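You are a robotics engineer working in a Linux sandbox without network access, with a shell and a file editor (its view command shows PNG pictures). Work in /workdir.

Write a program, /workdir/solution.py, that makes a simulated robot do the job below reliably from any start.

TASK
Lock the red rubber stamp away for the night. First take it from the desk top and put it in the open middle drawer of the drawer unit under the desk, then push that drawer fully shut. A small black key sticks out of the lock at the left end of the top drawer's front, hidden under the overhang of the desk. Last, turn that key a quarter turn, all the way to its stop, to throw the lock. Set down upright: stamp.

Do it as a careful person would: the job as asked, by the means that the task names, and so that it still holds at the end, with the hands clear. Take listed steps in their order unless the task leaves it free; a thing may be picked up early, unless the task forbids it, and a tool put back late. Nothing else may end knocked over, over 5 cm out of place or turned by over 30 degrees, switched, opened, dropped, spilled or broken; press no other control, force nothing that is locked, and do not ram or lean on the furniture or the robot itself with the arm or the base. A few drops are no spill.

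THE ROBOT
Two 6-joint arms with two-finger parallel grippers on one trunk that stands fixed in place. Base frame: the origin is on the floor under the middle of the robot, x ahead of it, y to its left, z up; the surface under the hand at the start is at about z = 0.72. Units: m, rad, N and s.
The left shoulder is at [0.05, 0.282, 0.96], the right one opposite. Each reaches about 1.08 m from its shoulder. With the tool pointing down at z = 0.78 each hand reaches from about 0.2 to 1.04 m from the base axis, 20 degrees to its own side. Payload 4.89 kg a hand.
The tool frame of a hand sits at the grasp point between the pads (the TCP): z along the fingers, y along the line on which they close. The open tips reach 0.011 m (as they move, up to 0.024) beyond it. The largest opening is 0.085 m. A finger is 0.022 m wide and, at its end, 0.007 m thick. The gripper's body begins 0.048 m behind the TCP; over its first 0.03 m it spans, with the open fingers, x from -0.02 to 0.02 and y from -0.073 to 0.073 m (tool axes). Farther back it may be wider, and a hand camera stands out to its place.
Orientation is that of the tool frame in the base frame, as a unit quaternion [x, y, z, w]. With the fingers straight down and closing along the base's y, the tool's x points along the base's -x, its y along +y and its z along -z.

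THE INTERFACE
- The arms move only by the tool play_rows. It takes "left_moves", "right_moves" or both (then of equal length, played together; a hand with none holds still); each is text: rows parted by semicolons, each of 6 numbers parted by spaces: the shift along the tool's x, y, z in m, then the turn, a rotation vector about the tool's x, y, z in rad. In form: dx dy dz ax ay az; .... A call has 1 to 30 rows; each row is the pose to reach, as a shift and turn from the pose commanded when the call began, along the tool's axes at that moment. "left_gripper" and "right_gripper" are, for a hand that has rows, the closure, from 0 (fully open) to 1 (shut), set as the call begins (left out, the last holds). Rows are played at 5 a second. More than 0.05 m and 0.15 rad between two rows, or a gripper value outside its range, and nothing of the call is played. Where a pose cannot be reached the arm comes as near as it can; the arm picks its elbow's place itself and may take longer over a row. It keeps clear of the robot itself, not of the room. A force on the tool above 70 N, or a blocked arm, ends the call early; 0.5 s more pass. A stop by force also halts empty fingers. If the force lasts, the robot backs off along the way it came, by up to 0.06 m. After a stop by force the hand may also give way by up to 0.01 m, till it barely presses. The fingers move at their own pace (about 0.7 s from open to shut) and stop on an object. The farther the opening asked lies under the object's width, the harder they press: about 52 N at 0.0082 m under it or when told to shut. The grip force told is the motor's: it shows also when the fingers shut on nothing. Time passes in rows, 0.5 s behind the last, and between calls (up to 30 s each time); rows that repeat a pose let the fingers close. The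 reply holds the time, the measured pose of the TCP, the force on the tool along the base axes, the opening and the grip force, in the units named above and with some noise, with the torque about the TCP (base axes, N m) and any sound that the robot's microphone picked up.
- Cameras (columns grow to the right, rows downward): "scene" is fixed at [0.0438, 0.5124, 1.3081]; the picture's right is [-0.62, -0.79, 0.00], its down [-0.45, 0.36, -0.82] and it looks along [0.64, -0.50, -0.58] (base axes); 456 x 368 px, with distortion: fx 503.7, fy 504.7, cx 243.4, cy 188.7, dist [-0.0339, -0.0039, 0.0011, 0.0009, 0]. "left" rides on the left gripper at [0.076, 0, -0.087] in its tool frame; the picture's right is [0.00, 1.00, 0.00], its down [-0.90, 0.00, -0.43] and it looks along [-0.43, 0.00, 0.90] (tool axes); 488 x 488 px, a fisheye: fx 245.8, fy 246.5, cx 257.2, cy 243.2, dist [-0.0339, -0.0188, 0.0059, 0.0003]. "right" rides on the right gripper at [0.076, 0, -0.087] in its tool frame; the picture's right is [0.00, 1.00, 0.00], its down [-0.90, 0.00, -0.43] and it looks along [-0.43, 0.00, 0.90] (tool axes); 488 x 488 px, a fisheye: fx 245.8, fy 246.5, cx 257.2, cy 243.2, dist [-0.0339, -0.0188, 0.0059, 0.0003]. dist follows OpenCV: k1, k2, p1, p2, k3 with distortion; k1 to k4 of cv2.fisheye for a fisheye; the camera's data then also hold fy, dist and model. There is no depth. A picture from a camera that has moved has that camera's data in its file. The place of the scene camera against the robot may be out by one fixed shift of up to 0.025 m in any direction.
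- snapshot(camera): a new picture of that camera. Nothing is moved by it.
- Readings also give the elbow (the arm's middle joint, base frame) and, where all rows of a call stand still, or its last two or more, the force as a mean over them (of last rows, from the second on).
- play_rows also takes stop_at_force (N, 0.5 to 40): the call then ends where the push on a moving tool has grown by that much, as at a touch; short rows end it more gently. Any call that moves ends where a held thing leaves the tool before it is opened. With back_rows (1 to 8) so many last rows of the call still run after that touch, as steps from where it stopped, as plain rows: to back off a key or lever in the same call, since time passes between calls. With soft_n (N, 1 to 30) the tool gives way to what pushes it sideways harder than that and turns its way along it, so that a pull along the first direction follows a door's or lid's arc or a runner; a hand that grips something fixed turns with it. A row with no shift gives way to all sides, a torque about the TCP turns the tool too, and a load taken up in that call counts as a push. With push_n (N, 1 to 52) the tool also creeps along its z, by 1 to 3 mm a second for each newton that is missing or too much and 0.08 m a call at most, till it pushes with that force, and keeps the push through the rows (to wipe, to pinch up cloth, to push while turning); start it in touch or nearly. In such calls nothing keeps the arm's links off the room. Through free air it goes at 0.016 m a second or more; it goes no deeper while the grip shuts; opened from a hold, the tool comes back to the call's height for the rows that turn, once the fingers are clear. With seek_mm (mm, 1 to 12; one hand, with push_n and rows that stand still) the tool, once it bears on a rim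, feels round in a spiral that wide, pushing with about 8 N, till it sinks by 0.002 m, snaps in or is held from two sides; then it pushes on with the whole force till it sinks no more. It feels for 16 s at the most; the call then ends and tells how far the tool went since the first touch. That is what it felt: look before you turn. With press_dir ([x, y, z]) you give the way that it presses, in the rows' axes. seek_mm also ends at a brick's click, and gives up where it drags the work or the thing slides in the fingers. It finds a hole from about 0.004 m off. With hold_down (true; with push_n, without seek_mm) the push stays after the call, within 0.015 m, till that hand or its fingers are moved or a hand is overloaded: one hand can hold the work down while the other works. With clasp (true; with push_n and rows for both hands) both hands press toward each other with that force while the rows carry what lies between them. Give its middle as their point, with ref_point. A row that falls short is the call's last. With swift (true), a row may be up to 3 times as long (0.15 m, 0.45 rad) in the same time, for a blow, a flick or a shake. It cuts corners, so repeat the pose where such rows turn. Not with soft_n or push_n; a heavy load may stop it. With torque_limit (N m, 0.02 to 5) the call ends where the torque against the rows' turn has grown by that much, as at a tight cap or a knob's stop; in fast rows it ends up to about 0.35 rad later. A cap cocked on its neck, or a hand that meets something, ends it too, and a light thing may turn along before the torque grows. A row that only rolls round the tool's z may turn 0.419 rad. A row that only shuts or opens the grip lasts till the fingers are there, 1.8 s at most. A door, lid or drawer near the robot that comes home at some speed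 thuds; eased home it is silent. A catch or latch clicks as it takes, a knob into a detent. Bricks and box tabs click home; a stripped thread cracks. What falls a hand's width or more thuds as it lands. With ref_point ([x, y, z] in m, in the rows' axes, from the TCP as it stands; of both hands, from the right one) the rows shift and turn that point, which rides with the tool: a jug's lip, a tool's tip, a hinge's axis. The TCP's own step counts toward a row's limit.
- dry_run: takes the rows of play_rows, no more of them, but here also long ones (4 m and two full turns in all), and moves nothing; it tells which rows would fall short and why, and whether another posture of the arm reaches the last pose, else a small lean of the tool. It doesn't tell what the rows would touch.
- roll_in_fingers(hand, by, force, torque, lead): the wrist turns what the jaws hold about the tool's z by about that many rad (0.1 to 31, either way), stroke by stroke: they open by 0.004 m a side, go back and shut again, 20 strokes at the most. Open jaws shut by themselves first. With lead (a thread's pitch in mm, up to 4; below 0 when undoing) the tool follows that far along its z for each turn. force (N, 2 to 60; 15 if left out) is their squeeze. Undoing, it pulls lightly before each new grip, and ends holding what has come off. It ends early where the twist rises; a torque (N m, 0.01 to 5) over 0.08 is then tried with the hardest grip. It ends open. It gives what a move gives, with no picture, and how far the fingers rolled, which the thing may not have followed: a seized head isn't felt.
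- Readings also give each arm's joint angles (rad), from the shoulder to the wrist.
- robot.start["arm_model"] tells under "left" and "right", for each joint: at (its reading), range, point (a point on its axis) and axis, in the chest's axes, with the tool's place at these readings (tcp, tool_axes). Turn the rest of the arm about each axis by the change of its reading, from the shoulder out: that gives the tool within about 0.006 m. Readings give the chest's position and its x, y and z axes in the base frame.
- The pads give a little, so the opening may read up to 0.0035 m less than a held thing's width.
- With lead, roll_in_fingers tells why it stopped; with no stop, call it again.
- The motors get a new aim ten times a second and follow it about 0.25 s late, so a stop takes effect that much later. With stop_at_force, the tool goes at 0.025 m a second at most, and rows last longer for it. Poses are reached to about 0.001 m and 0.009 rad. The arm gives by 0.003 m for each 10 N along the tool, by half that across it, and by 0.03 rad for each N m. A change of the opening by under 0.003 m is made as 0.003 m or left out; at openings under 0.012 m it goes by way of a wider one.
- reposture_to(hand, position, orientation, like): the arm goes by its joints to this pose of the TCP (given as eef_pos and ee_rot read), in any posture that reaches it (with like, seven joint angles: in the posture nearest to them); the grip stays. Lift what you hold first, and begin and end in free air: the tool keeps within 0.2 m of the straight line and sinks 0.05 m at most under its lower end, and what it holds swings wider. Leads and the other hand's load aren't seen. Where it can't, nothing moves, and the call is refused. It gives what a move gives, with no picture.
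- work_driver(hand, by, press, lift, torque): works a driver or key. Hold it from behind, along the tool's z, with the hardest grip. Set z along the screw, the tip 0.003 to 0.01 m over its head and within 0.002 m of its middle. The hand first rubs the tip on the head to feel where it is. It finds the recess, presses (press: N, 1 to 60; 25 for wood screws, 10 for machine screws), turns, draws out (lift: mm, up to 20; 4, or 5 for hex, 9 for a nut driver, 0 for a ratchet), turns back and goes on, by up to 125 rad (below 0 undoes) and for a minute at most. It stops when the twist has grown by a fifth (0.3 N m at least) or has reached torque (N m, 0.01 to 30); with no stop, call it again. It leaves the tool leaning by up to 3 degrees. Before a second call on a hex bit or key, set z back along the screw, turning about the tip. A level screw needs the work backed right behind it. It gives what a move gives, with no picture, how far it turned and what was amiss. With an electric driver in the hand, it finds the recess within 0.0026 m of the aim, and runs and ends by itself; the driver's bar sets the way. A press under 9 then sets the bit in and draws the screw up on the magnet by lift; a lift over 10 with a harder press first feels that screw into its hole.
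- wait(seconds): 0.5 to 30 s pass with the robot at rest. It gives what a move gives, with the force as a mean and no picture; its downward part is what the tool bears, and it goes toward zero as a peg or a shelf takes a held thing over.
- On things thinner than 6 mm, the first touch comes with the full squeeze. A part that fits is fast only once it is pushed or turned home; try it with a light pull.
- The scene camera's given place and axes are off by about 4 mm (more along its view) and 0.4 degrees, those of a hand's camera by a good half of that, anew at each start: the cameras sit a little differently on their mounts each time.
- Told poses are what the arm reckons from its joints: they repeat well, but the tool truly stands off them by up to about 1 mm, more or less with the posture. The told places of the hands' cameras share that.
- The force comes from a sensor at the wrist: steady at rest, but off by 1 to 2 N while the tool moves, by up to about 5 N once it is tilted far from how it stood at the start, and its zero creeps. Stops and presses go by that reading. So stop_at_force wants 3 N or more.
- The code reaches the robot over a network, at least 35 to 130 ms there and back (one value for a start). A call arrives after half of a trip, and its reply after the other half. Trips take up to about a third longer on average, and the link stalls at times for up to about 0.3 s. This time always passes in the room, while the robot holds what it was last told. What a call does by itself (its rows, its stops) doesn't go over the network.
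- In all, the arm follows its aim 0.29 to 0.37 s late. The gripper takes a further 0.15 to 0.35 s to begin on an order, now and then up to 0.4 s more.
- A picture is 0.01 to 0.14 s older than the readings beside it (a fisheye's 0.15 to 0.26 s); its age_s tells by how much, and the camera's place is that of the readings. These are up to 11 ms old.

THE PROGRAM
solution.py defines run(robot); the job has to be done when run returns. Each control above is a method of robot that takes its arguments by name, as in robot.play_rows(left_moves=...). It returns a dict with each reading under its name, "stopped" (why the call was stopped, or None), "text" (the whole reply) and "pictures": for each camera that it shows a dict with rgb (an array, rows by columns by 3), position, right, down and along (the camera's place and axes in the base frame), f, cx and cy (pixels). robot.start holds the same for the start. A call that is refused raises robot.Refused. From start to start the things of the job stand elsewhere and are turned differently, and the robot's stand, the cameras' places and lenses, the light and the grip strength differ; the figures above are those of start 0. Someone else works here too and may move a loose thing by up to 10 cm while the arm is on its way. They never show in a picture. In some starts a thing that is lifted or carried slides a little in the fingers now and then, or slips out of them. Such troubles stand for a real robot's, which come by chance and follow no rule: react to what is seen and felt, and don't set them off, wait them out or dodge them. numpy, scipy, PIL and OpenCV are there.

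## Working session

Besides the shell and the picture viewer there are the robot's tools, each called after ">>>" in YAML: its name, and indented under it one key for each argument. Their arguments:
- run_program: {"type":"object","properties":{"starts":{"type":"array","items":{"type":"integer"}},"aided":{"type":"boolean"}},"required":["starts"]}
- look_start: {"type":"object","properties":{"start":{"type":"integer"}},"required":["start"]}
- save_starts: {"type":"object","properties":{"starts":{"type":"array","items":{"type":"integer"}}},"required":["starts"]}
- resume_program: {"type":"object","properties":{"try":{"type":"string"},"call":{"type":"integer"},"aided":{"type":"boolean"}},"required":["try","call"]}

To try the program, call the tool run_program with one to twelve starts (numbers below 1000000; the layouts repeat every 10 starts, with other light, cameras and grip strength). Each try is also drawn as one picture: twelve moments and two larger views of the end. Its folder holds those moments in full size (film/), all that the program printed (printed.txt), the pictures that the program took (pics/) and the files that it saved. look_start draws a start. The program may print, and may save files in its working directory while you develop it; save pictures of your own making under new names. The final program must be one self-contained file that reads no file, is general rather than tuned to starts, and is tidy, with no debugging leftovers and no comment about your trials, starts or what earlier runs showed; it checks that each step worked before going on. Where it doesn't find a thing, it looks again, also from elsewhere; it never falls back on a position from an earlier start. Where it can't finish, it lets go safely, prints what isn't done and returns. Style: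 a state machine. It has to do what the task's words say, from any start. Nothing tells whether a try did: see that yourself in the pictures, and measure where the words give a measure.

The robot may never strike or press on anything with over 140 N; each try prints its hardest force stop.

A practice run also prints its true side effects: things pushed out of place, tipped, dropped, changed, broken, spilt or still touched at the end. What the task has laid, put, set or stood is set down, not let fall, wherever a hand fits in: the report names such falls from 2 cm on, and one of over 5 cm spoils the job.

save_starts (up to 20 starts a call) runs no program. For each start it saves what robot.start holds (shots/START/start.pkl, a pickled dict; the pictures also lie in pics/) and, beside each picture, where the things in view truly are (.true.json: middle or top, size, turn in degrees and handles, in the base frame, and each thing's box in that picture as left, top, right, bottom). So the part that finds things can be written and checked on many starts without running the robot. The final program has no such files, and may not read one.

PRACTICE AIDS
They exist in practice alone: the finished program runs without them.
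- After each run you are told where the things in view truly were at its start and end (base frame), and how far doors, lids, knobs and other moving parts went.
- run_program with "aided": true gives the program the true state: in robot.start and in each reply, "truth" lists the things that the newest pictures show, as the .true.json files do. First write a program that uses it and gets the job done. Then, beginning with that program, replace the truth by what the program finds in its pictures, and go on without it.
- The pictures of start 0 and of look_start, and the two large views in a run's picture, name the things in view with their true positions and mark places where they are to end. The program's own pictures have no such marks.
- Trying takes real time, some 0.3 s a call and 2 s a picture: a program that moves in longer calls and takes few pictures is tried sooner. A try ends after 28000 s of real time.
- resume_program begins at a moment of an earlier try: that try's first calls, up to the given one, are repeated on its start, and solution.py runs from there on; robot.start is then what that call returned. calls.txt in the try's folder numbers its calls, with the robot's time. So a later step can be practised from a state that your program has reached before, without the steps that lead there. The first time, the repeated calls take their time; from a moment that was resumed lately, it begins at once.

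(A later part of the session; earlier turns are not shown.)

```bash
cd /workdir && cat dev/p3.py
```

```text
# ---------------------------------------------------------------- moving

# Corners of the gripper's body and of the camera, in the tool's axes.
HAND_OUTLINE = np.vstack([box((-0.02, 0.02), (-HAND_HALF_WIDTH, HAND_HALF_WIDTH), (-0.048,)),
                          box((0.06, 0.10), (-0.022, 0.022), (-0.075,))])


def level_under(position):
    return DESK_Z if position[2] > DESK_Z else DRAWER_FLOOR_Z


def backed_off(position, axes, z):
    """The point at a height on the line along the fingers."""
    return position + axes[:, 2] * (z - position[2]) / axes[2, 2]


class Trouble(Exception):
    """The job cannot go on."""


class Hand:
    """One arm and its latest readings."""

    def __init__(self, robot, side):
        self.robot, self.side, self.reply = robot, side, robot.start
        self.sounds = ''

    def reading(self, name):
        return np.array(self.reply[f'{self.side}_{name}'], float)

    @property
    def position(self):
        return self.reading('eef_pos')

    @property
    def axes(self):
        return Rotation.from_quat(self.reading('ee_rot')).as_matrix()

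    @property
    def loaded(self):
        """Whether the fingers press on something between them."""
        return self.reading('gripper_width') > 0.003 and self.reading('finger_force') > 5

    def holds(self, width, tolerance):
        return self.loaded and abs(self.reading('gripper_width') - width) < tolerance

    def look(self):
        return View(self.robot.snapshot(camera=self.side)['pictures'][self.side])

    def play(self, rows, **options):
        """Plays rows of shifts and turns in the tool's axes.  False if the call was stopped."""
        options[f'{self.side}_moves'] = '; '.join(' '.join(f'{value:.5f}' for value in row) for row in rows)
        self.reply = self.robot.play_rows(**options)
        self.sounds += str(self.reply.get('heard', ''))
        return not self.reply['stopped']

    def grip(self, closure):
        self.play(np.zeros((4, 6)), **{f'{self.side}_gripper': closure})

    def shift(self, offset, spin=(0.0, 0.0, 0.0), step=STEADY, swing=SWING, **guards):
        """Shifts and turns by vectors in the base axes, and settles.  False if stopped on the way."""
        count = int(max(np.linalg.norm(offset) / step, np.linalg.norm(spin) / swing)) + 1
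        for done in range(0, count, 29):
            row = np.r_[offset @ self.axes, spin @ self.axes] / count
            rows = [row * (index + 1) for index in range(min(29, count - done))]
            if not self.play(rows + rows[-1:], **guards):
                return False
        return True

    def head_for(self, position, axes=None, step=STEADY, **guards):
        """Goes straight toward a pose.  False if stopped on the way."""
        spin = np.zeros(3) if axes is None else Rotation.from_matrix(axes @ self.axes.T).as_rotvec()
        return self.shift(position - self.position, spin, step, **guards)

    def move(self, position, axes=None, step=BRISK):
        """Goes straight to a pose through free air."""
        if not self.head_for(position, axes, step):
            raise Trouble(f'a move was {self.reply["stopped"]}')
        if np.linalg.norm(position - self.position) > 0.01:
            raise Trouble('the hand cannot reach its place')

    def rise_to(self, z):
        """Draws back along the fingers, if the hand is lower than that."""
        if z > self.position[2] + 0.003:
            self.move(backed_off(self.position, self.axes, z), step=STEADY)

    def reposture(self, position, axes, like):
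        self.reply = self.robot.reposture_to(
            hand=self.side, position=position.tolist(), like=list(like),
            orientation=Rotation.from_matrix(axes).as_quat().tolist())
        if self.reply['stopped']:
            raise Trouble(f'the change of posture was {self.reply["stopped"]}')


# ---------------------------------------------------------------- the job

class Job:
    """The state machine.  A state is a method that returns the next state, or None at the end."""

    def __init__(self, robot):
        self.robot = robot
        self.hand = Hand(robot, 'left')
        self.to_do = ['stand the stamp in the drawer', 'shut the drawer', 'turn the key']
        self.desk = None    # frame on the desk's edge, over the middle of the drawer
        self.drawer = None  # frame on the face of the open drawer
        self.face = None    # frame on the face of the shut drawer
        self.place = None   # where the stamp is to stand
        self.stamp = None   # the stamp as last seen
        self.key = None     # the key as last seen

    def run(self):
        state, visits = self.make_room, Counter()
        try:
            while state:
                visits[state.__name__] += 1
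                if visits[state.__name__] > MAX_VISITS:
                    raise Trouble(f'the step {state.__name__} keeps failing')
                print(state.__name__)
                state = state()
            print('The stamp is locked away.')
        except (Trouble, self.robot.Refused) as trouble:
            print(f'Giving up: {trouble}.  Not done: {"; ".join(self.to_do)}.')
            self.let_go()

    def let_go(self):
        """Sets down the stamp if it is held, opens the hand and draws it back."""
        try:
            if self.holds_stamp():
                self.put_down()
            self.hand.grip(OFF_STAMP)
            self.hand.shift(-0.07 * self.hand.axes[:, 2], step=SLOW, stop_at_force=10)
        except self.robot.Refused as refusal:
            print(f'The hand could not draw back: {refusal}.')

    # -------- the furniture

    def make_room(self):
        Hand(self.robot, 'right').move(np.array(PARKING_PLACE))
        self.hand.rise_to(DESK_Z + LOOKOUT_HEIGHT)
        return self.survey

    def see_furniture(self):
        """Looks for the desk's edge and the open drawer.  Gives the view if it shows both."""
        view = self.hand.look()
        edge = find_desk_edge(view)
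        drawer = edge and find_drawer(view, edge)
        if not drawer:
            return None
        self.drawer, self.desk = drawer, edge.shifted(0.0, edge.local(drawer.origin)[1])
        return view

    def survey(self):
        """Finds the drawer from afar, and again from right above it, with a free place in it."""
        for position in SURVEY_PLACES:
            self.hand.move(np.array(position), tool_axes())
            if not self.see_furniture():
                continue
            first = self.drawer
            self.hand.move(first.at(0.08, 0.06, DESK_Z + 0.10), tool_axes(first.yaw))
            view = self.see_furniture()
            self.hand.rise_to(DESK_Z + LOOKOUT_HEIGHT)
            if view and np.linalg.norm(self.drawer.origin - first.origin) < 0.02:
                self.place = find_free_place(view, self.drawer)
                if self.place is not None:
                    return self.search_stamp
        raise Trouble('no open drawer with room for the stamp is to be seen')

    # -------- getting to the stamp

    @property
    def down(self):
        return tool_axes(self.desk.yaw)

    def leaning(self, position, yaw):
        """The hand's axes at a yaw: fingers down, but leaning where the place is far off or under the desk."""
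        far = np.linalg.norm(position[:2] - ARM_AXIS) - STRAIGHT_REACH
        under = self.desk.local(position)[0] + WRIST_RADIUS if position[2] < DESK_Z else 0.0
        lean = max(0.0, np.arctan2(far, 0.18), np.arctan2(under, 0.28))
        return tool_axes(self.desk.yaw, lean) @ self.down.T @ tool_axes(yaw)

    def way_round_edge(self, position):
        """The poses to go through, if the desk's edge lies between the hand and a position."""
        level, hand = level_under(self.hand.position), self.hand
        if level == level_under(position):
            return []
        clear = max(hand.position[2], level + HOVER_HEIGHT)
        return [(backed_off(hand.position, hand.axes, clear), hand.axes),
                (self.desk.at(-EDGE_BERTH, 0.0, level + LOOKOUT_HEIGHT), self.down),
                (self.desk.at(-EDGE_BERTH, 0.0, position[2]), self.down)]

    def travel(self, position, axes):
        """Takes the empty hand to a pose high over the desk or the drawer's floor."""
        self.hand.rise_to(level_under(self.hand.position) + HOVER_HEIGHT)
        for pose in self.way_round_edge(position) + [(position, axes)]:
            self.hand.move(*pose)

    def see_stamp(self, view=None):
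        """Looks for the stamp on the level under the hand."""
        level = level_under(self.hand.position)

        def allowed(point):
            x, y, _ = self.desk.local(point)
            if level == DESK_Z:
                return 0.0 < x < DESK_DEPTH and -0.25 < y < 0.7
            return self.drawer.local(point)[0] > 0.0 and x < DESK_OVERHANG and abs(y) < DRAWER_HALF_WIDTH

        self.stamp = find_stamp(view or self.hand.look(), level, allowed)
        return self.stamp

    def look_round(self, level):
        """Looks for the stamp on a level from one place after another."""
        for x, y in LOOKOUTS[level]:
            position = self.desk.at(x, y, level + LOOKOUT_HEIGHT)
            self.travel(position, self.leaning(position, self.desk.yaw))
            if self.see_stamp():
                return True
        return False

    def search_stamp(self):
        here = level_under(self.hand.position)
        if any(self.look_round(level) for level in sorted(LOOKOUTS, key=lambda level: level != here)):
            return self.hover
        raise Trouble('the stamp is not to be seen')

    def lies_ready(self):
        """Whether the fallen stamp lies so that the hand has room to stand it up."""
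        x, y, _ = self.desk.local(self.stamp.pinch)
        return (self.stamp.level == DESK_Z and np.hypot(x - RIGHTING_PLACE[0], y - RIGHTING_PLACE[1]) < 0.06
                and abs(yaw_of(self.stamp.handle @ self.desk.axes) - RIGHTING_YAW) < 0.4)

    def fits(self, position, axes):
        """Whether the hand keeps clear of the drawer's walls and leans no more than it can grip at."""
        x, y, z = self.drawer.local(position + HAND_OUTLINE @ axes.T).T
        inside = (x > DRAWER_FRONT_THICKNESS) & (abs(y) < DRAWER_HALF_WIDTH)
        return np.all(inside | (z > DRAWER_FRONT_Z)) and axes[2, 2] < -np.cos(MOST_LEAN)

    def grip_axes(self):
        """The hand's axes for taking the stamp by its knob, or None if there is no room."""
        along = yaw_of(self.stamp.handle)
        if self.stamp.upright:
            yaws = self.desk.yaw + np.array([0.0, -QUARTER_TURN, QUARTER_TURN])
        elif self.lies_ready():
            return tool_axes(along, -QUARTER_TURN / 2)
        else:
            squarely = sorted(along + np.pi * np.arange(-1, 2), key=abs)
            yaws = [yaw + skew for skew in (0.0, 0.4, -0.4) for yaw in squarely]
        choices = (self.leaning(self.stamp.pinch, yaw) for yaw in yaws if LEAST_YAW < yaw < MOST_YAW)
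        return next((axes for axes in choices if self.fits(self.stamp.pinch, axes)), None)

    def stamp_stays(self, reach):
        """Whether the stamp shows where it is expected.  If not, it is looked for in the whole picture."""
        view = self.hand.look()
        tracked = track_stamp(view, self.stamp, reach)
        self.stamp = tracked or self.see_stamp(view)
        return tracked is not None

    def hover(self):
        """Aims the open hand at the stamp's knob from high over it, till two looks agree."""
        if not self.stamp:
            return self.search_stamp
        axes = self.grip_axes()
        if axes is None and self.stamp.upright and self.stamp.level == DRAWER_FLOOR_Z:
            print('The stamp slipped, and stands in the drawer where the hand does not fit.')
            return self.check_stamp
        if axes is None:
            raise Trouble('the stamp is where the hand does not fit')
        aim = self.stamp.pinch
        self.travel(backed_off(aim, axes, self.stamp.level + HOVER_HEIGHT), axes)
        agreed = self.see_stamp() and np.linalg.norm(self.stamp.pinch - aim) < 0.015
        return self.reach_down if agreed else self.hover

    def reach_down(self):
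        """Brings the fingers down round the knob, in two stages with a look after each."""
        for z in (self.stamp.level + CLEAR_HEIGHT, self.stamp.pinch[2]):
            aim = backed_off(self.stamp.pinch, self.hand.axes, z)
            free = self.hand.head_for(aim, step=SLOW, stop_at_force=5)
            if not (self.stamp_stays(0.005) and free):
                return self.hover
        return self.take_hold

    # -------- handling the stamp

    def holds_stamp(self):
        return self.hand.holds(KNOB_WIDTH, 0.004)

    def carry_through(self, *poses):
        """Takes the stamp from pose to pose.  False if it is lost or the hand is stopped."""
        return all(self.hand.head_for(*pose) and self.holds_stamp() for pose in poses)

    def put_down(self):
        """Lowers what the fingers hold till it is borne, and opens them.  False if they turn out empty."""
        if self.hand.loaded:
            self.hand.head_for(np.r_[self.hand.position[:2], DRAWER_FLOOR_Z], step=CREEP, stop_at_force=4)
        if not self.hand.loaded:
            return False
        self.hand.grip(OFF_STAMP)
        return True

    def start_over(self):
        """Puts the stamp down if it is still held, draws the hand off and looks how it rests."""
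        opened = self.put_down()
        self.hand.rise_to(level_under(self.hand.position) + HOVER_HEIGHT)
        if not opened:
            self.hand.grip(OFF_STAMP)
        self.see_stamp()
        return self.hover

    def take_hold(self):
        self.hand.grip(SHUT)
        if not self.holds_stamp():
            return self.start_over
        if self.stamp.upright:
            return self.lift if self.stamp.level == DESK_Z else self.reseat
        return self.stand_up if self.lies_ready() else self.lay_ready

    def lay_ready(self):
        """Lays the fallen stamp where the hand has room to stand it up."""
        spin = turn('z', RIGHTING_YAW - yaw_of(self.stamp.handle @ self.desk.axes))
        end = self.desk.at(*RIGHTING_PLACE, DESK_Z + GRIP_HEIGHT)
        self.carry_through((self.hand.position + CARRY_LIFT * UP, None), *self.way_round_edge(end),
                           (end, spin @ self.hand.axes))
        return self.start_over

    def stand_up(self):
        """Lifts the fallen stamp and swings the hand through a right angle."""
        raised = self.hand.position + 0.05 * UP
        self.carry_through((raised, None), (raised, tool_axes(yaw_of(self.stamp.handle), QUARTER_TURN / 2)))
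        return self.start_over

    def reseat(self):
        """Lifts a stamp that has slipped into the drawer, to set it down properly."""
        return self.set_down if self.carry_through((self.hand.position + CARRY_LIFT * UP, None)) else self.start_over

    def block_in_view(self):
        """Where the block of the held stamp shows in the hand's picture."""
        view = self.hand.look()
        return Patch(view, self.hand.position - (GRIP_HEIGHT - BLOCK_MIDDLE) * UP, 0.05).cut(view.red)

    def lift(self):
        """Takes the stamp along the desk to its edge.  It is gripped anew if it slides or the hand leans."""
        gripped = self.block_in_view()
        lifted = self.hand.position + CARRY_LIFT * UP
        for position in (lifted, self.desk.at(0.08, self.desk.local(self.place)[1], lifted[2])):
            if not self.carry_through((position, None)) or overlap(self.block_in_view(), gripped) < 0.6:
                return self.start_over
        return self.carry if self.hand.axes[2, 2] < -np.cos(0.04) else self.start_over

    def carry(self):
        """Takes the stamp out over the drawer and down to just above its floor."""
        heights = (self.hand.position[2] - DRAWER_FLOOR_Z, GRIP_HEIGHT + 0.04)
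        arrived = self.carry_through(*((self.place + height * UP, None) for height in heights))
        return self.set_down if arrived else self.start_over

    def set_down(self):
        if not self.put_down():
            return self.start_over
        self.stamp = self.stamp._replace(foot=np.r_[self.hand.position[:2], DRAWER_FLOOR_Z], level=DRAWER_FLOOR_Z)
        return self.check_stamp

    def check_stamp(self):
        """Sees that the stamp stands in the drawer."""
        self.hand.rise_to(DRAWER_FLOOR_Z + HOVER_HEIGHT)
        seen = self.stamp_stays(0.008) or self.stamp or self.look_round(DRAWER_FLOOR_Z)
        if not (seen and self.stamp.upright):
            return self.hover
        self.to_do.pop(0)
        return self.face_drawer

    # -------- the drawer

    def push_pose(self, x, z=PUSH_Z):
        factor = np.interp(self.desk.origin[0], DESK_DISTANCES, PUSH_PITCH_FACTORS)
        return self.desk.at(x, PUSH_LEFT, z), tool_axes(self.desk.yaw, factor * np.interp(x, *PUSH_PITCHES))

    def face_drawer(self):
        """Brings the shut fingers down before the drawer's front, beside its handle."""
        x = self.desk.local(self.drawer.origin)[0] - 0.035
        self.travel(*self.push_pose(x, DRAWER_FRONT_Z + 0.08))
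        self.hand.grip(SHUT)
        if not self.hand.head_for(*self.push_pose(x), step=SLOW, stop_at_force=8):
            raise Trouble('something is in the way before the drawer')
        return self.push_drawer

    def push_till(self, force):
        """Pushes the drawer in, slowly at the end, till it resists with a force.  False if it never does."""
        stages = [(x, SLOW) for x in PUSH_PITCHES[0]] + [(DESK_OVERHANG + 0.005, CREEP)]
        for x, step in stages:
            if x > self.desk.local(self.hand.position)[0]:
                if not self.hand.head_for(*self.push_pose(x), step=step, stop_at_force=force):
                    return True
        return False

    def push_drawer(self):
        """Pushes the drawer home: till its catch clicks, or else firmly against its stop."""
        self.hand.sounds = ''
        for force in (20, 40):
            if not self.push_till(force):
                raise Trouble("the hand did not meet the drawer's stop")
            fingertip = self.hand.position + self.hand.axes @ (-FINGER_HALF_WIDTH, 0.0, FINGER_REACH)
            x = self.desk.local(fingertip)[0]
            home = x > DESK_OVERHANG - 0.015
            if home and 'click' in self.hand.sounds:
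                break
        if not home:
            raise Trouble('the drawer sticks')
        self.face = self.desk.shifted(x, 0.0)
        self.to_do.pop(0)
        return self.turn_wrist

    # -------- the key

    def turn_wrist(self):
        """Draws back into free air and turns the hand level, with its camera on top."""
        self.hand.move(self.face.at(-0.2, 0.25, 0.48))
        self.hand.grip(OFF_KEY)
        self.hand.reposture(self.face.at(-0.2, 0.25, KEY_Z),
                            tool_axes(self.face.yaw - 0.26, QUARTER_TURN, np.pi), LOW_WRIST_POSTURE)
        return self.search_key

    def key_pose(self, gap, angle):
        """The pose for a key at that angle, pointing at its bow from about that gap to the face."""
        tilt = np.interp(self.desk.origin[0], DESK_DISTANCES, KEY_TILTS)
        axes = tool_axes(self.face.yaw, QUARTER_TURN + tilt, np.pi + angle)
        bow = self.face.at(-KEY_PINCH_GAP, self.key.y, self.key.z)
        return bow - (gap - KEY_PINCH_GAP) * axes[:, 2], axes

    def search_key(self):
        for gap, left in ((0.13, 0.0), (0.10, -0.03), (0.16, 0.02)):
            self.hand.move(self.face.at(-gap, KEY_LEFT + left, KEY_Z),
                           tool_axes(self.face.yaw, QUARTER_TURN, np.pi))
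            self.key = find_key(self.hand.look(), self.face, KEY_LEFT, KEY_Z, 0.03)
            if self.key:
                return self.aim_at_key
        raise Trouble('the key is not to be seen')

    def roll(self):
        """The angle of a key that would lie flat between the fingers."""
        camera_side = self.hand.axes[:, 0] @ self.face.axes
        return np.arctan2(-camera_side[1], camera_side[2])

    def face_key(self, angle):
        """Points the hand at the key from a short way off.  Its camera passes over the top."""
        if abs(angle - self.roll()) > 2.5:
            self.hand.move(*self.key_pose(KEY_LOOK_GAP, 0.0))
        self.hand.move(*self.key_pose(KEY_LOOK_GAP, angle))

    def see_key(self, angle):
        self.face_key(angle)
        return find_key(self.hand.look(), self.face, self.key.y, self.key.z, 0.01)

    def aim_at_key(self):
        """Sights the key from both sides, so that errors of the camera's mount cancel out."""
        right, top, left = (self.see_key(angle) for angle in (QUARTER_TURN, 0.0, -QUARTER_TURN))
        if not (right and top and left):
            return self.search_key
        edge_on = top if abs(np.cos(top.angle)) > abs(np.sin(top.angle)) else left
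        angle = (edge_on.angle + np.pi / 4) % np.pi - np.pi / 4
        self.key = Key((right.y + left.y) / 2, (right.z + left.z) / 2, angle * (abs(angle) > 0.15), top.fit)
        return self.grip_key

    def leave_key(self):
        self.hand.grip(OFF_KEY)
        self.hand.shift((KEY_GRIP_GAP - KEY_LOOK_GAP) * self.hand.axes[:, 2], step=0.01)

    def grip_key(self):
        """Pinches the bow, and follows where it pulls the hand so that the key is not strained."""
        self.face_key(self.key.angle)
        if self.hand.head_for(*self.key_pose(KEY_GRIP_GAP, self.key.angle), step=SLOW, stop_at_force=5):
            aim = self.hand.position
            self.hand.grip(SHUT)
            if self.hand.holds(2 * KEY_BOW_HALF_THICKNESS, 0.003):
                self.hand.shift(self.hand.position - aim)
                return self.turn_key
        self.leave_key()
        return self.search_key

    def twist_key(self, way, torque):
        """Turns the key one way, slowly at the end, till it resists with a torque.  False if it never does."""
        for goal, swing in ((QUARTER_TURN - 0.15, 0.05), (QUARTER_TURN + 0.25, 0.015)):
            more = goal - way * self.roll()
            if more > 0 and not self.hand.shift(np.zeros(3), way * more * self.hand.axes[:, 2],
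                                                swing=swing, torque_limit=torque):
                return True
        return False

    def turn_key(self):
        """Turns the key to its stop, a quarter turn from upright, and uses no more torque than it needs."""
        for way, torque in ((1, 0.4), (-1, 0.4), (1, 0.8), (-1, 0.8)):
            if way * self.roll() < -0.15:
                continue
            if self.twist_key(way, torque) and way * self.roll() > QUARTER_TURN - 0.03:
                self.leave_key()
                return self.check_key
        raise Trouble('the key does not turn to its stop')

    def check_key(self):
        """Sees from the side, where the bow shows its edge, that the key has stayed level."""
        key = self.see_key(-QUARTER_TURN)
        if not key or abs(np.cos(key.angle)) > 0.3:
            return self.search_key
        self.to_do.pop(0)
        return self.withdraw

    def withdraw(self):
        self.hand.move(self.hand.position - 0.1 * self.face.axes[:, 0])
        return None


def run(robot):
    Job(robot).run()
```

```bash
cd /workdir && cat dev/p1.py dev/p2.py
```

```text
"""Put the red stamp in the open drawer, push the drawer shut and turn the key.

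The left hand does the work and its camera does the looking.  Job is the state
machine: each of its states does one step, checks it and names the next state.
Lengths are in metres, angles in radians, and places in the robot's base frame.
"""
from collections import Counter, namedtuple

import cv2
import numpy as np
from scipy.optimize import minimize
from scipy.spatial.transform import Rotation

UP = np.array([0.0, 0.0, 1.0])

# Sizes of the furniture.  Where it stands is found in the pictures.
DESK_Z = 0.72
DESK_OVERHANG = 0.17
DESK_DEPTH = 0.36
DRAWER_FLOOR_Z = 0.367
DRAWER_WALL_Z = 0.468
DRAWER_FRONT_Z = 0.483
DRAWER_HALF_WIDTH = 0.167
DRAWER_FRONT_THICKNESS = 0.018
KEY_LEFT, KEY_Z = 0.163, 0.517
KEY_BOW_NEAR, KEY_BOW_FAR = 0.034, 0.010
KEY_BOW_HALF_WIDTH, KEY_BOW_HALF_THICKNESS = 0.0115, 0.003
LOCK_RADIUS = 0.010

# Shape of the stamp, from the middle of its foot: the red block, and (radius, height) up the handle.
BLOCK_HALF_LENGTH, BLOCK_HALF_WIDTH, BLOCK_BOTTOM, BLOCK_TOP = 0.026, 0.0162, 0.0065, 0.019
HANDLE_PROFILE = ((0.0042, BLOCK_TOP), (0.0042, 0.050), (0.013, 0.0525), (0.0093, 0.067))
BLOCK_MIDDLE = (BLOCK_BOTTOM + BLOCK_TOP) / 2
KNOB_WIDTH, KNOB_HEIGHT = 0.0275, 0.055

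# The hand: how far shut fingers reach past the TCP, widths, yaws and lean of the wrist, and closures.
FINGER_REACH, FINGER_HALF_WIDTH, HAND_HALF_WIDTH, WRIST_RADIUS = 0.020, 0.011, 0.073, 0.075
LEAST_YAW, MOST_YAW, MOST_LEAN = -3.1, 2.1, 0.45
OPEN, OFF_STAMP, OFF_KEY, SHUT = 0.0, 0.4, 0.65, 1.0

# The arm swings about this upright axis, and reaches so far from it with the fingers straight down.
ARM_AXIS, STRAIGHT_REACH = (0.06, 0.42), 0.88

# Metres and radians for each row of a move.
BRISK, STEADY, SLOW, CREEP = 0.04, 0.02, 0.005, 0.002
SWING = 0.12

# Where the hands go.  Heights at the stamp count from the level that it rests on.
PARKING_PLACE = (0.5, -0.42, 1.0)
SURVEY_PLACES = ((0.46, -0.03, 0.92), (0.40, -0.15, 0.96), (0.52, 0.10, 0.96))
LOOKOUTS = {DESK_Z: ((0.14, 0.20), (0.14, -0.03), (0.14, 0.42), (0.22, 0.10), (0.22, 0.32)),
            DRAWER_FLOOR_Z: ((-0.08, 0.0), (-0.08, -0.09), (-0.08, 0.09), (-0.12, 0.0))}
LOOKOUT_HEIGHT, HOVER_HEIGHT, CLEAR_HEIGHT = 0.21, 0.15, 0.10
GRIP_HEIGHT, LYING_GRIP_HEIGHT = 0.057, 0.028
CARRY_LIFT = 0.02
EDGE_BERTH = 0.12
PLACE_DEPTH = 0.085
PUSH_LEFT, PUSH_Z = 0.11, 0.45
KEY_LOOK_GAP, KEY_GRIP_GAP, KEY_PINCH_GAP = 0.085, 0.045, 0.028

# A fallen stamp is stood up near the desk's edge, with its handle laid to the right.
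RIGHTING_PLACE, RIGHTING_YAW = (0.07, 0.30), -np.pi / 2

# The pushing hand leans over as it goes under the desk: distances past the edge, and pitches.
PUSH_PITCHES = ((-0.18, -0.09, 0.03, 0.12), np.radians([0, 25, 50, 55]))

# Before a near desk the forearm comes close to its edge, so the wrist is held lower.
# By the distance of that edge: a factor on the pushing pitch, and the hand's upward tilt at the key.
DESK_DISTANCES, PUSH_PITCH_FACTORS, KEY_TILTS = (0.53, 0.63), (1.12, 1.0), np.radians([10, 4])

# Joint angles with the wrist turned over, so that the forearm stays low under the desk.
LOW_WRIST_POSTURE = (0.3, 1.45, 0.0, 1.85, 1.7, -1.6, 0.0)

QUARTER_TURN = np.pi / 2
MAX_VISITS = 15


# ---------------------------------------------------------------- geometry

def turn(axis, angle):
    """The matrix of a turn about a base axis, given as 'x', 'y' or 'z'."""
    return Rotation.from_euler(axis, angle).as_matrix()


def tool_axes(yaw=0.0, pitch=0.0, roll=0.0):
    """Tool orientation.  At pitch 0 the fingers point down, at a right angle along the yaw."""
    return turn('z', yaw) @ turn('y', np.pi - pitch) @ turn('z', roll)


def yaw_of(vector):
    return np.arctan2(vector[1], vector[0])


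def box(xs, ys, zs):
    return np.array([[x, y, z] for x in xs for y in ys for z in zs])


def circle(radius, height):
    angles = np.linspace(0, 2 * np.pi, 14, endpoint=False)
    return np.c_[radius * np.cos(angles), radius * np.sin(angles), np.full(14, height)]


def ramp(value, low, high):
    """0 at low, 1 at high and linear between."""
    return np.clip((value - low) / (high - low), 0.0, 1.0)


class Frame:
    """A level frame on the floor, with x into the desk and y to the left along it."""

    def __init__(self, origin=(0.0, 0.0), yaw=0.0):
        self.origin = np.array([origin[0], origin[1], 0.0])
        self.yaw = yaw
        self.axes = turn('z', yaw)

    def at(self, x, y, z):
        return self.origin + np.stack(np.broadcast_arrays(x, y, z), -1) @ self.axes.T

    def local(self, point):
        return (np.asarray(point) - self.origin) @ self.axes

    def shifted(self, x, y):
        return Frame(self.at(x, y, 0.0), self.yaw)


class View:
    """A picture of a hand's fisheye camera, with the lens model and colour maps."""

    def __init__(self, picture):
        self.position = np.array(picture['position'], float)
        axes = np.array([picture['right'], picture['down'], picture['along']], float)
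        self.axes = Rotation.from_matrix(axes.T).as_matrix()
        self.focal = np.array([picture['f'], picture['fy']], float)
        self.centre = np.array([picture['cx'], picture['cy']], float)
        self.lens = np.r_[np.array(picture['dist'], float)[3::-1], 1.0]
        self.rgb = cv2.GaussianBlur(np.asarray(picture['rgb'], np.float32), (0, 0), 0.6)
        red, green, blue = cv2.split(self.rgb)
        self.light = self.rgb.max(axis=2)
        self.warmth = np.log((red + 8) / (blue + 8))
        hue = (green - blue) / np.maximum(red - blue, 1)
        self.red = (ramp((red - green) / (red + 6), 0.34, 0.48) * ramp(hue, 0.34, 0.20)
                    * ramp(hue, -0.40, -0.25))

    def project(self, points):
        seen = (np.asarray(points) - self.position) @ self.axes
        side = np.maximum(np.hypot(seen[..., 0], seen[..., 1]), 1e-9)
        angle = np.arctan2(side, seen[..., 2])
        scale = angle * np.polyval(self.lens, angle ** 2) / side
        return self.centre + self.focal * seen[..., :2] * scale[..., None]

    def on_level(self, pixel, z):
        """Where the ray of a pixel meets the height z, or None."""
        offset = (np.asarray(pixel) - self.centre) / self.focal
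        angle = radius = max(np.linalg.norm(offset), 1e-9)
        for _ in range(10):
            angle = radius / np.polyval(self.lens, angle ** 2)
        ray = self.axes @ np.r_[offset / radius * np.sin(angle), np.cos(angle)]
        if ray[2] * (z - self.position[2]) <= 0:
            return None
        return self.position + ray * (z - self.position[2]) / ray[2]

    def sample(self, image, points):
        """The values of a map of this picture at a two-dimensional array of points."""
        pixels = self.project(points).astype(np.float32)
        return cv2.remap(image, pixels[..., 0], pixels[..., 1], cv2.INTER_LINEAR)


class Patch:
    """A square of a view round a point, in which outlines of convex bodies are drawn."""

    def __init__(self, view, point, radius, size=96):
        self.view, self.size = view, size
        half = view.focal[0] * np.arctan2(radius, np.linalg.norm(point - view.position)) * 1.15
        self.corner = view.project(point) - half
        self.zoom = size / (2 * half)

    def cut(self, image):
        shift = np.c_[np.eye(2) * self.zoom, -self.corner * self.zoom]
        return cv2.warpAffine(image, shift, (self.size, self.size))

    def draw(self, *bodies):
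        """How much of each pixel the bodies cover; each is given by its corners."""
        canvas = np.zeros((3 * self.size, 3 * self.size), np.uint8)
        for body in bodies:
            pixels = (self.view.project(body) - self.corner) * self.zoom * 3 + 1
            cv2.fillConvexPoly(canvas, cv2.convexHull(np.int32(pixels * 16)), 255, shift=4)
        return cv2.resize(canvas, (self.size, self.size), interpolation=cv2.INTER_AREA) / np.float32(255)


def overlap(first, second):
    """The share that two masks have in common."""
    return np.minimum(first, second).sum() / (np.maximum(first, second).sum() + 1)


def climb(score, guess, steps, rounds=120):
    """The best values near a guess, and their score."""
    guess, steps = np.array(guess, float), np.array(steps, float)
    simplex = np.vstack([np.zeros(len(steps)), np.eye(len(steps))])
    best = minimize(lambda x: -score(guess + x * steps), simplex[0], method='Nelder-Mead',
                    options=dict(initial_simplex=simplex, maxfev=rounds, xatol=0.02, fatol=1e-4))
    return guess + best.x * steps, -best.fun


# ---------------------------------------------------------------- finding the furniture

def warmth_step(view, frame, xs, ys, z, along):
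    """On a level grid: how much warmer the colour gets over each cell, along x (0) or y (1)."""
    warmth = view.sample(view.warmth, frame.at(xs[:, None], ys[None, :], z))
    kernel = np.array([[-1, -1, -1, 0, 1, 1, 1]], np.float32) / 3
    return cv2.filter2D(warmth, -1, kernel if along else kernel.T)


def find_desk_edge(view):
    """A frame on the desk's front edge, where its grey band meets the wooden top, or None."""
    xs, ys = np.arange(0.05, 0.5, 0.0015), np.arange(-0.15, 0.35, 0.01)

    def edge_at(yaw):
        frame = Frame(view.position, yaw)
        step = np.clip(warmth_step(view, frame, xs, ys, DESK_Z, 0), -0.6, 0.6).mean(axis=1)
        return step.max(), yaw, xs[step.argmax()]

    _, yaw, _ = max(edge_at(yaw) for yaw in np.radians(np.arange(-20, 20.1, 1.0)))
    strength, yaw, x = max(edge_at(yaw + more) for more in np.radians(np.arange(-1, 1.1, 0.2)))
    return Frame(view.position, yaw).shifted(x, 0.0) if strength > 0.22 else None


def find_drawer(view, desk):
    """A frame on the middle of the open drawer's face, or None.

    The drawer is a grey box, with a wooden front before it and the wooden floor on both sides.
    """
    cell = 0.002
    xs, ys = np.arange(-0.32, 0.08, cell), np.arange(-0.6, 0.6, cell)
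    half, length = round(DRAWER_HALF_WIDTH / cell), round(0.1 / cell)
    front = -np.clip(warmth_step(view, desk, xs, ys, DRAWER_FRONT_Z, 0), -0.7, 0.7)
    front = cv2.blur(front, (2 * half - 9, 1))
    side = np.clip(warmth_step(view, desk, xs, ys, DRAWER_WALL_Z, 1), -0.7, 0.7)
    side = np.roll(cv2.blur(side, (1, length)), -length // 2 - 8, axis=0)
    left, right = np.roll(side, -half, axis=1), np.roll(-side, half, axis=1)
    score = (2 * front + left + right)[:-length - 8, half:-half]
    i, j = np.unravel_index(score.argmax(), score.shape)
    j += half
    if front[i, j] < 0.25 or left[i, j] + right[i, j] < 0.4:
        return None
    return desk.shifted(xs[i] - DRAWER_FRONT_THICKNESS, ys[j])


def find_free_place(view, drawer):
    """The place on the drawer's floor, in reach of the hand, that is farthest from the things there.

    Things have sharp outlines, which the plain floor and the shadows on it have not.
    """
    cell = 0.003
    xs, ys = np.arange(0.066, 0.2, cell), np.arange(-0.135, 0.135, cell)
    colour = np.log(view.sample(view.rgb, drawer.at(xs[:, None], ys[None, :], DRAWER_FLOOR_Z + 0.01)) + 30)
    edges = np.hypot(*np.gradient(colour, axis=(0, 1))).max(axis=2) > 0.065
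    room = cv2.distanceTransform(np.uint8(~edges), cv2.DIST_L2, 5)[abs(xs - PLACE_DEPTH).argmin()] * cell
    room[abs(ys) > DRAWER_HALF_WIDTH - HAND_HALF_WIDTH - 0.012] = 0.0
    if room.max() < BLOCK_HALF_LENGTH + 0.008:
        return None
    return drawer.at(PLACE_DEPTH, ys[room.argmax()], DRAWER_FLOOR_Z)


# ---------------------------------------------------------------- finding the stamp

BLOCK = box((-BLOCK_HALF_LENGTH, BLOCK_HALF_LENGTH), (-BLOCK_HALF_WIDTH, BLOCK_HALF_WIDTH),
            (BLOCK_BOTTOM, BLOCK_TOP))
STEM = np.vstack([circle(*ring) for ring in HANDLE_PROFILE[:2]])
KNOB = np.vstack([circle(*ring) for ring in HANDLE_PROFILE[1:]])
RESTING = (np.eye(3), turn('x', np.pi / 2), turn('y', np.pi / 2))
LEAST_STAMP_FIT = 0.45


class Stamp(namedtuple('Stamp', 'foot axes level fit')):
    """The middle of the stamp's foot, its axes, the level it rests on, and how well that fits the picture."""

    @property
    def handle(self):
        return self.axes[:, 2]

    @property
    def upright(self):
        return self.handle[2] > 0.9

    @property
    def pinch(self):
        """Where the TCP goes to take it by the knob."""
        knob = self.foot + KNOB_HEIGHT * self.handle
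        return np.r_[knob[:2], self.level + (GRIP_HEIGHT if self.upright else LYING_GRIP_HEIGHT)]


def stamp_scorer(view, middle):
    """A function that scores a pose of the stamp by its red block and black handle."""
    patch = Patch(view, middle, 0.07)
    red, light = patch.cut(view.red), patch.cut(view.light)
    level = np.percentile(light[red > 0.5], 70) if np.any(red > 0.5) else 255.0
    dark = ramp(light / level, 0.75, 0.5) * (1 - red)
    block_gain = red - (1 - red) * (1 - 0.8 * dark)
    handle_gain = 0.5 * dark - (1 - dark) * (1 - 0.5 * red)

    def score(foot, axes):
        block = patch.draw(foot + BLOCK @ axes.T)
        handle = patch.draw(foot + STEM @ axes.T, foot + KNOB @ axes.T)
        if (view.position - foot) @ axes[:, 2] > BLOCK_TOP:
            block *= 1 - handle
        else:
            handle *= 1 - block
        gain = (block * block_gain).sum() + (handle * handle_gain).sum()
        return 2 * gain / (red.sum() + block.sum() + handle.sum() + 1)

    return score


def fit_resting_stamp(view, middle, level):
    """The best pose of a stamp that stands or lies on a level with its block near a point."""
    score = stamp_scorer(view, middle)

    def pose(resting, x, y, yaw):
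        axes = turn('z', yaw) @ resting
        foot = np.array([x, y, 0.0]) - axes[:, 2] * BLOCK_MIDDLE
        foot[2] = level - min(0.0, (BLOCK @ axes.T)[:, 2].min())
        return foot, axes

    fits = []
    for resting in RESTING:
        def score_at(values):
            return score(*pose(resting, *values))
        guesses = [(middle[0], middle[1], yaw) for yaw in np.radians(np.arange(0, 360, 15))]
        for guess in sorted(guesses, key=score_at)[-4:]:
            values, fit = climb(score_at, guess, (0.005, 0.005, 0.25), 90)
            fits.append(Stamp(*pose(resting, *values), level, fit))
    return max(fits, key=lambda stamp: stamp.fit)


def find_stamp(view, level, allowed):
    """The stamp on the given level, at a place that `allowed` accepts, or None."""
    mask = cv2.morphologyEx(np.uint8(view.red > 0.5), cv2.MORPH_CLOSE, np.ones((5, 5)))
    count, _, stats, centres = cv2.connectedComponentsWithStats(mask)
    found = []
    for area, centre in zip(stats[1:count, cv2.CC_STAT_AREA], centres[1:count]):
        middle = view.on_level(centre, level + BLOCK_HALF_WIDTH)
        if middle is None or not allowed(middle):
            continue
        size = area * (np.linalg.norm(middle - view.position) / view.focal[0]) ** 2
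        if 0.0004 < size < 0.004:
            found.append(fit_resting_stamp(view, middle, level))
    best = max(found, key=lambda stamp: stamp.fit, default=None)
    return best if best and best.fit > LEAST_STAMP_FIT else None


def track_stamp(view, stamp, reach):
    """The stamp, if it shows within reach of a known pose and rests as it did, or None."""
    score = stamp_scorer(view, stamp.foot + BLOCK_MIDDLE * stamp.handle)
    shift, fit = climb(lambda xy: score(stamp.foot + np.r_[xy, 0.0], stamp.axes), (0.0, 0.0), (0.003, 0.003))
    if fit < LEAST_STAMP_FIT or np.linalg.norm(shift) > reach:
        return None
    return stamp._replace(foot=stamp.foot + np.r_[shift, 0.0], fit=fit)


# ---------------------------------------------------------------- finding the key

BOW = box((-KEY_BOW_NEAR, -KEY_BOW_FAR), (-KEY_BOW_HALF_THICKNESS, KEY_BOW_HALF_THICKNESS),
          (-KEY_BOW_HALF_WIDTH, KEY_BOW_HALF_WIDTH))
LOCK = np.vstack([circle(LOCK_RADIUS, depth) for depth in (0.0, -0.002)])[:, ::-1]

Key = namedtuple('Key', 'y z angle fit')


def find_key(view, face, y, z, reach):
    """The key within reach of a place on the drawers' face, or None.

    It shows as a black bow on a metal disc, with wood all round.  Its angle counts clockwise
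    from upright, and is the same again after half a turn.
    """
    patch = Patch(view, face.at(-KEY_BOW_FAR, y, z), reach + 0.03, 128)
    warmth, light = patch.cut(view.warmth), patch.cut(view.light)
    wood = warmth > 0.8 * np.percentile(warmth, 75)
    if not wood.any():
        return None
    grey = ramp(warmth / np.median(warmth[wood]), 0.85, 0.45)
    light = light / np.median(light[wood])
    black = np.maximum(grey * ramp(light, 0.95, 0.65), ramp(light, 0.6, 0.4))
    metal = np.maximum.reduce([grey, black, ramp(light, 1.25, 1.6)])

    def score(values):
        pivot = face.at(0.0, values[0], values[1])
        bow = patch.draw(pivot + BOW @ (face.axes @ turn('x', values[2])).T)
        lock = patch.draw(pivot + LOCK @ face.axes.T) * (1 - bow)
        around = cv2.dilate(bow + lock, np.ones((9, 9))) - (bow + lock)
        return ((0.6 * (bow * black).sum() / (bow.sum() + 1) + 0.4 * (lock * metal).sum() / (lock.sum() + 1))
                - (around * metal).sum() / (around.sum() + 1))

    offsets = np.arange(-reach, reach + 1e-6, 0.005)
    fits = []
    for angle in np.radians([0, 45, 90, 135]):
        guess = max(((y + dy, z + dz, angle) for dy in offsets for dz in offsets), key=score)
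        values, fit = climb(score, guess, (0.002, 0.002, 0.2))
        fits.append(Key(*values, fit))
    best = max(fits, key=lambda key: key.fit)
    return best if best.fit > 0.4 else None
```

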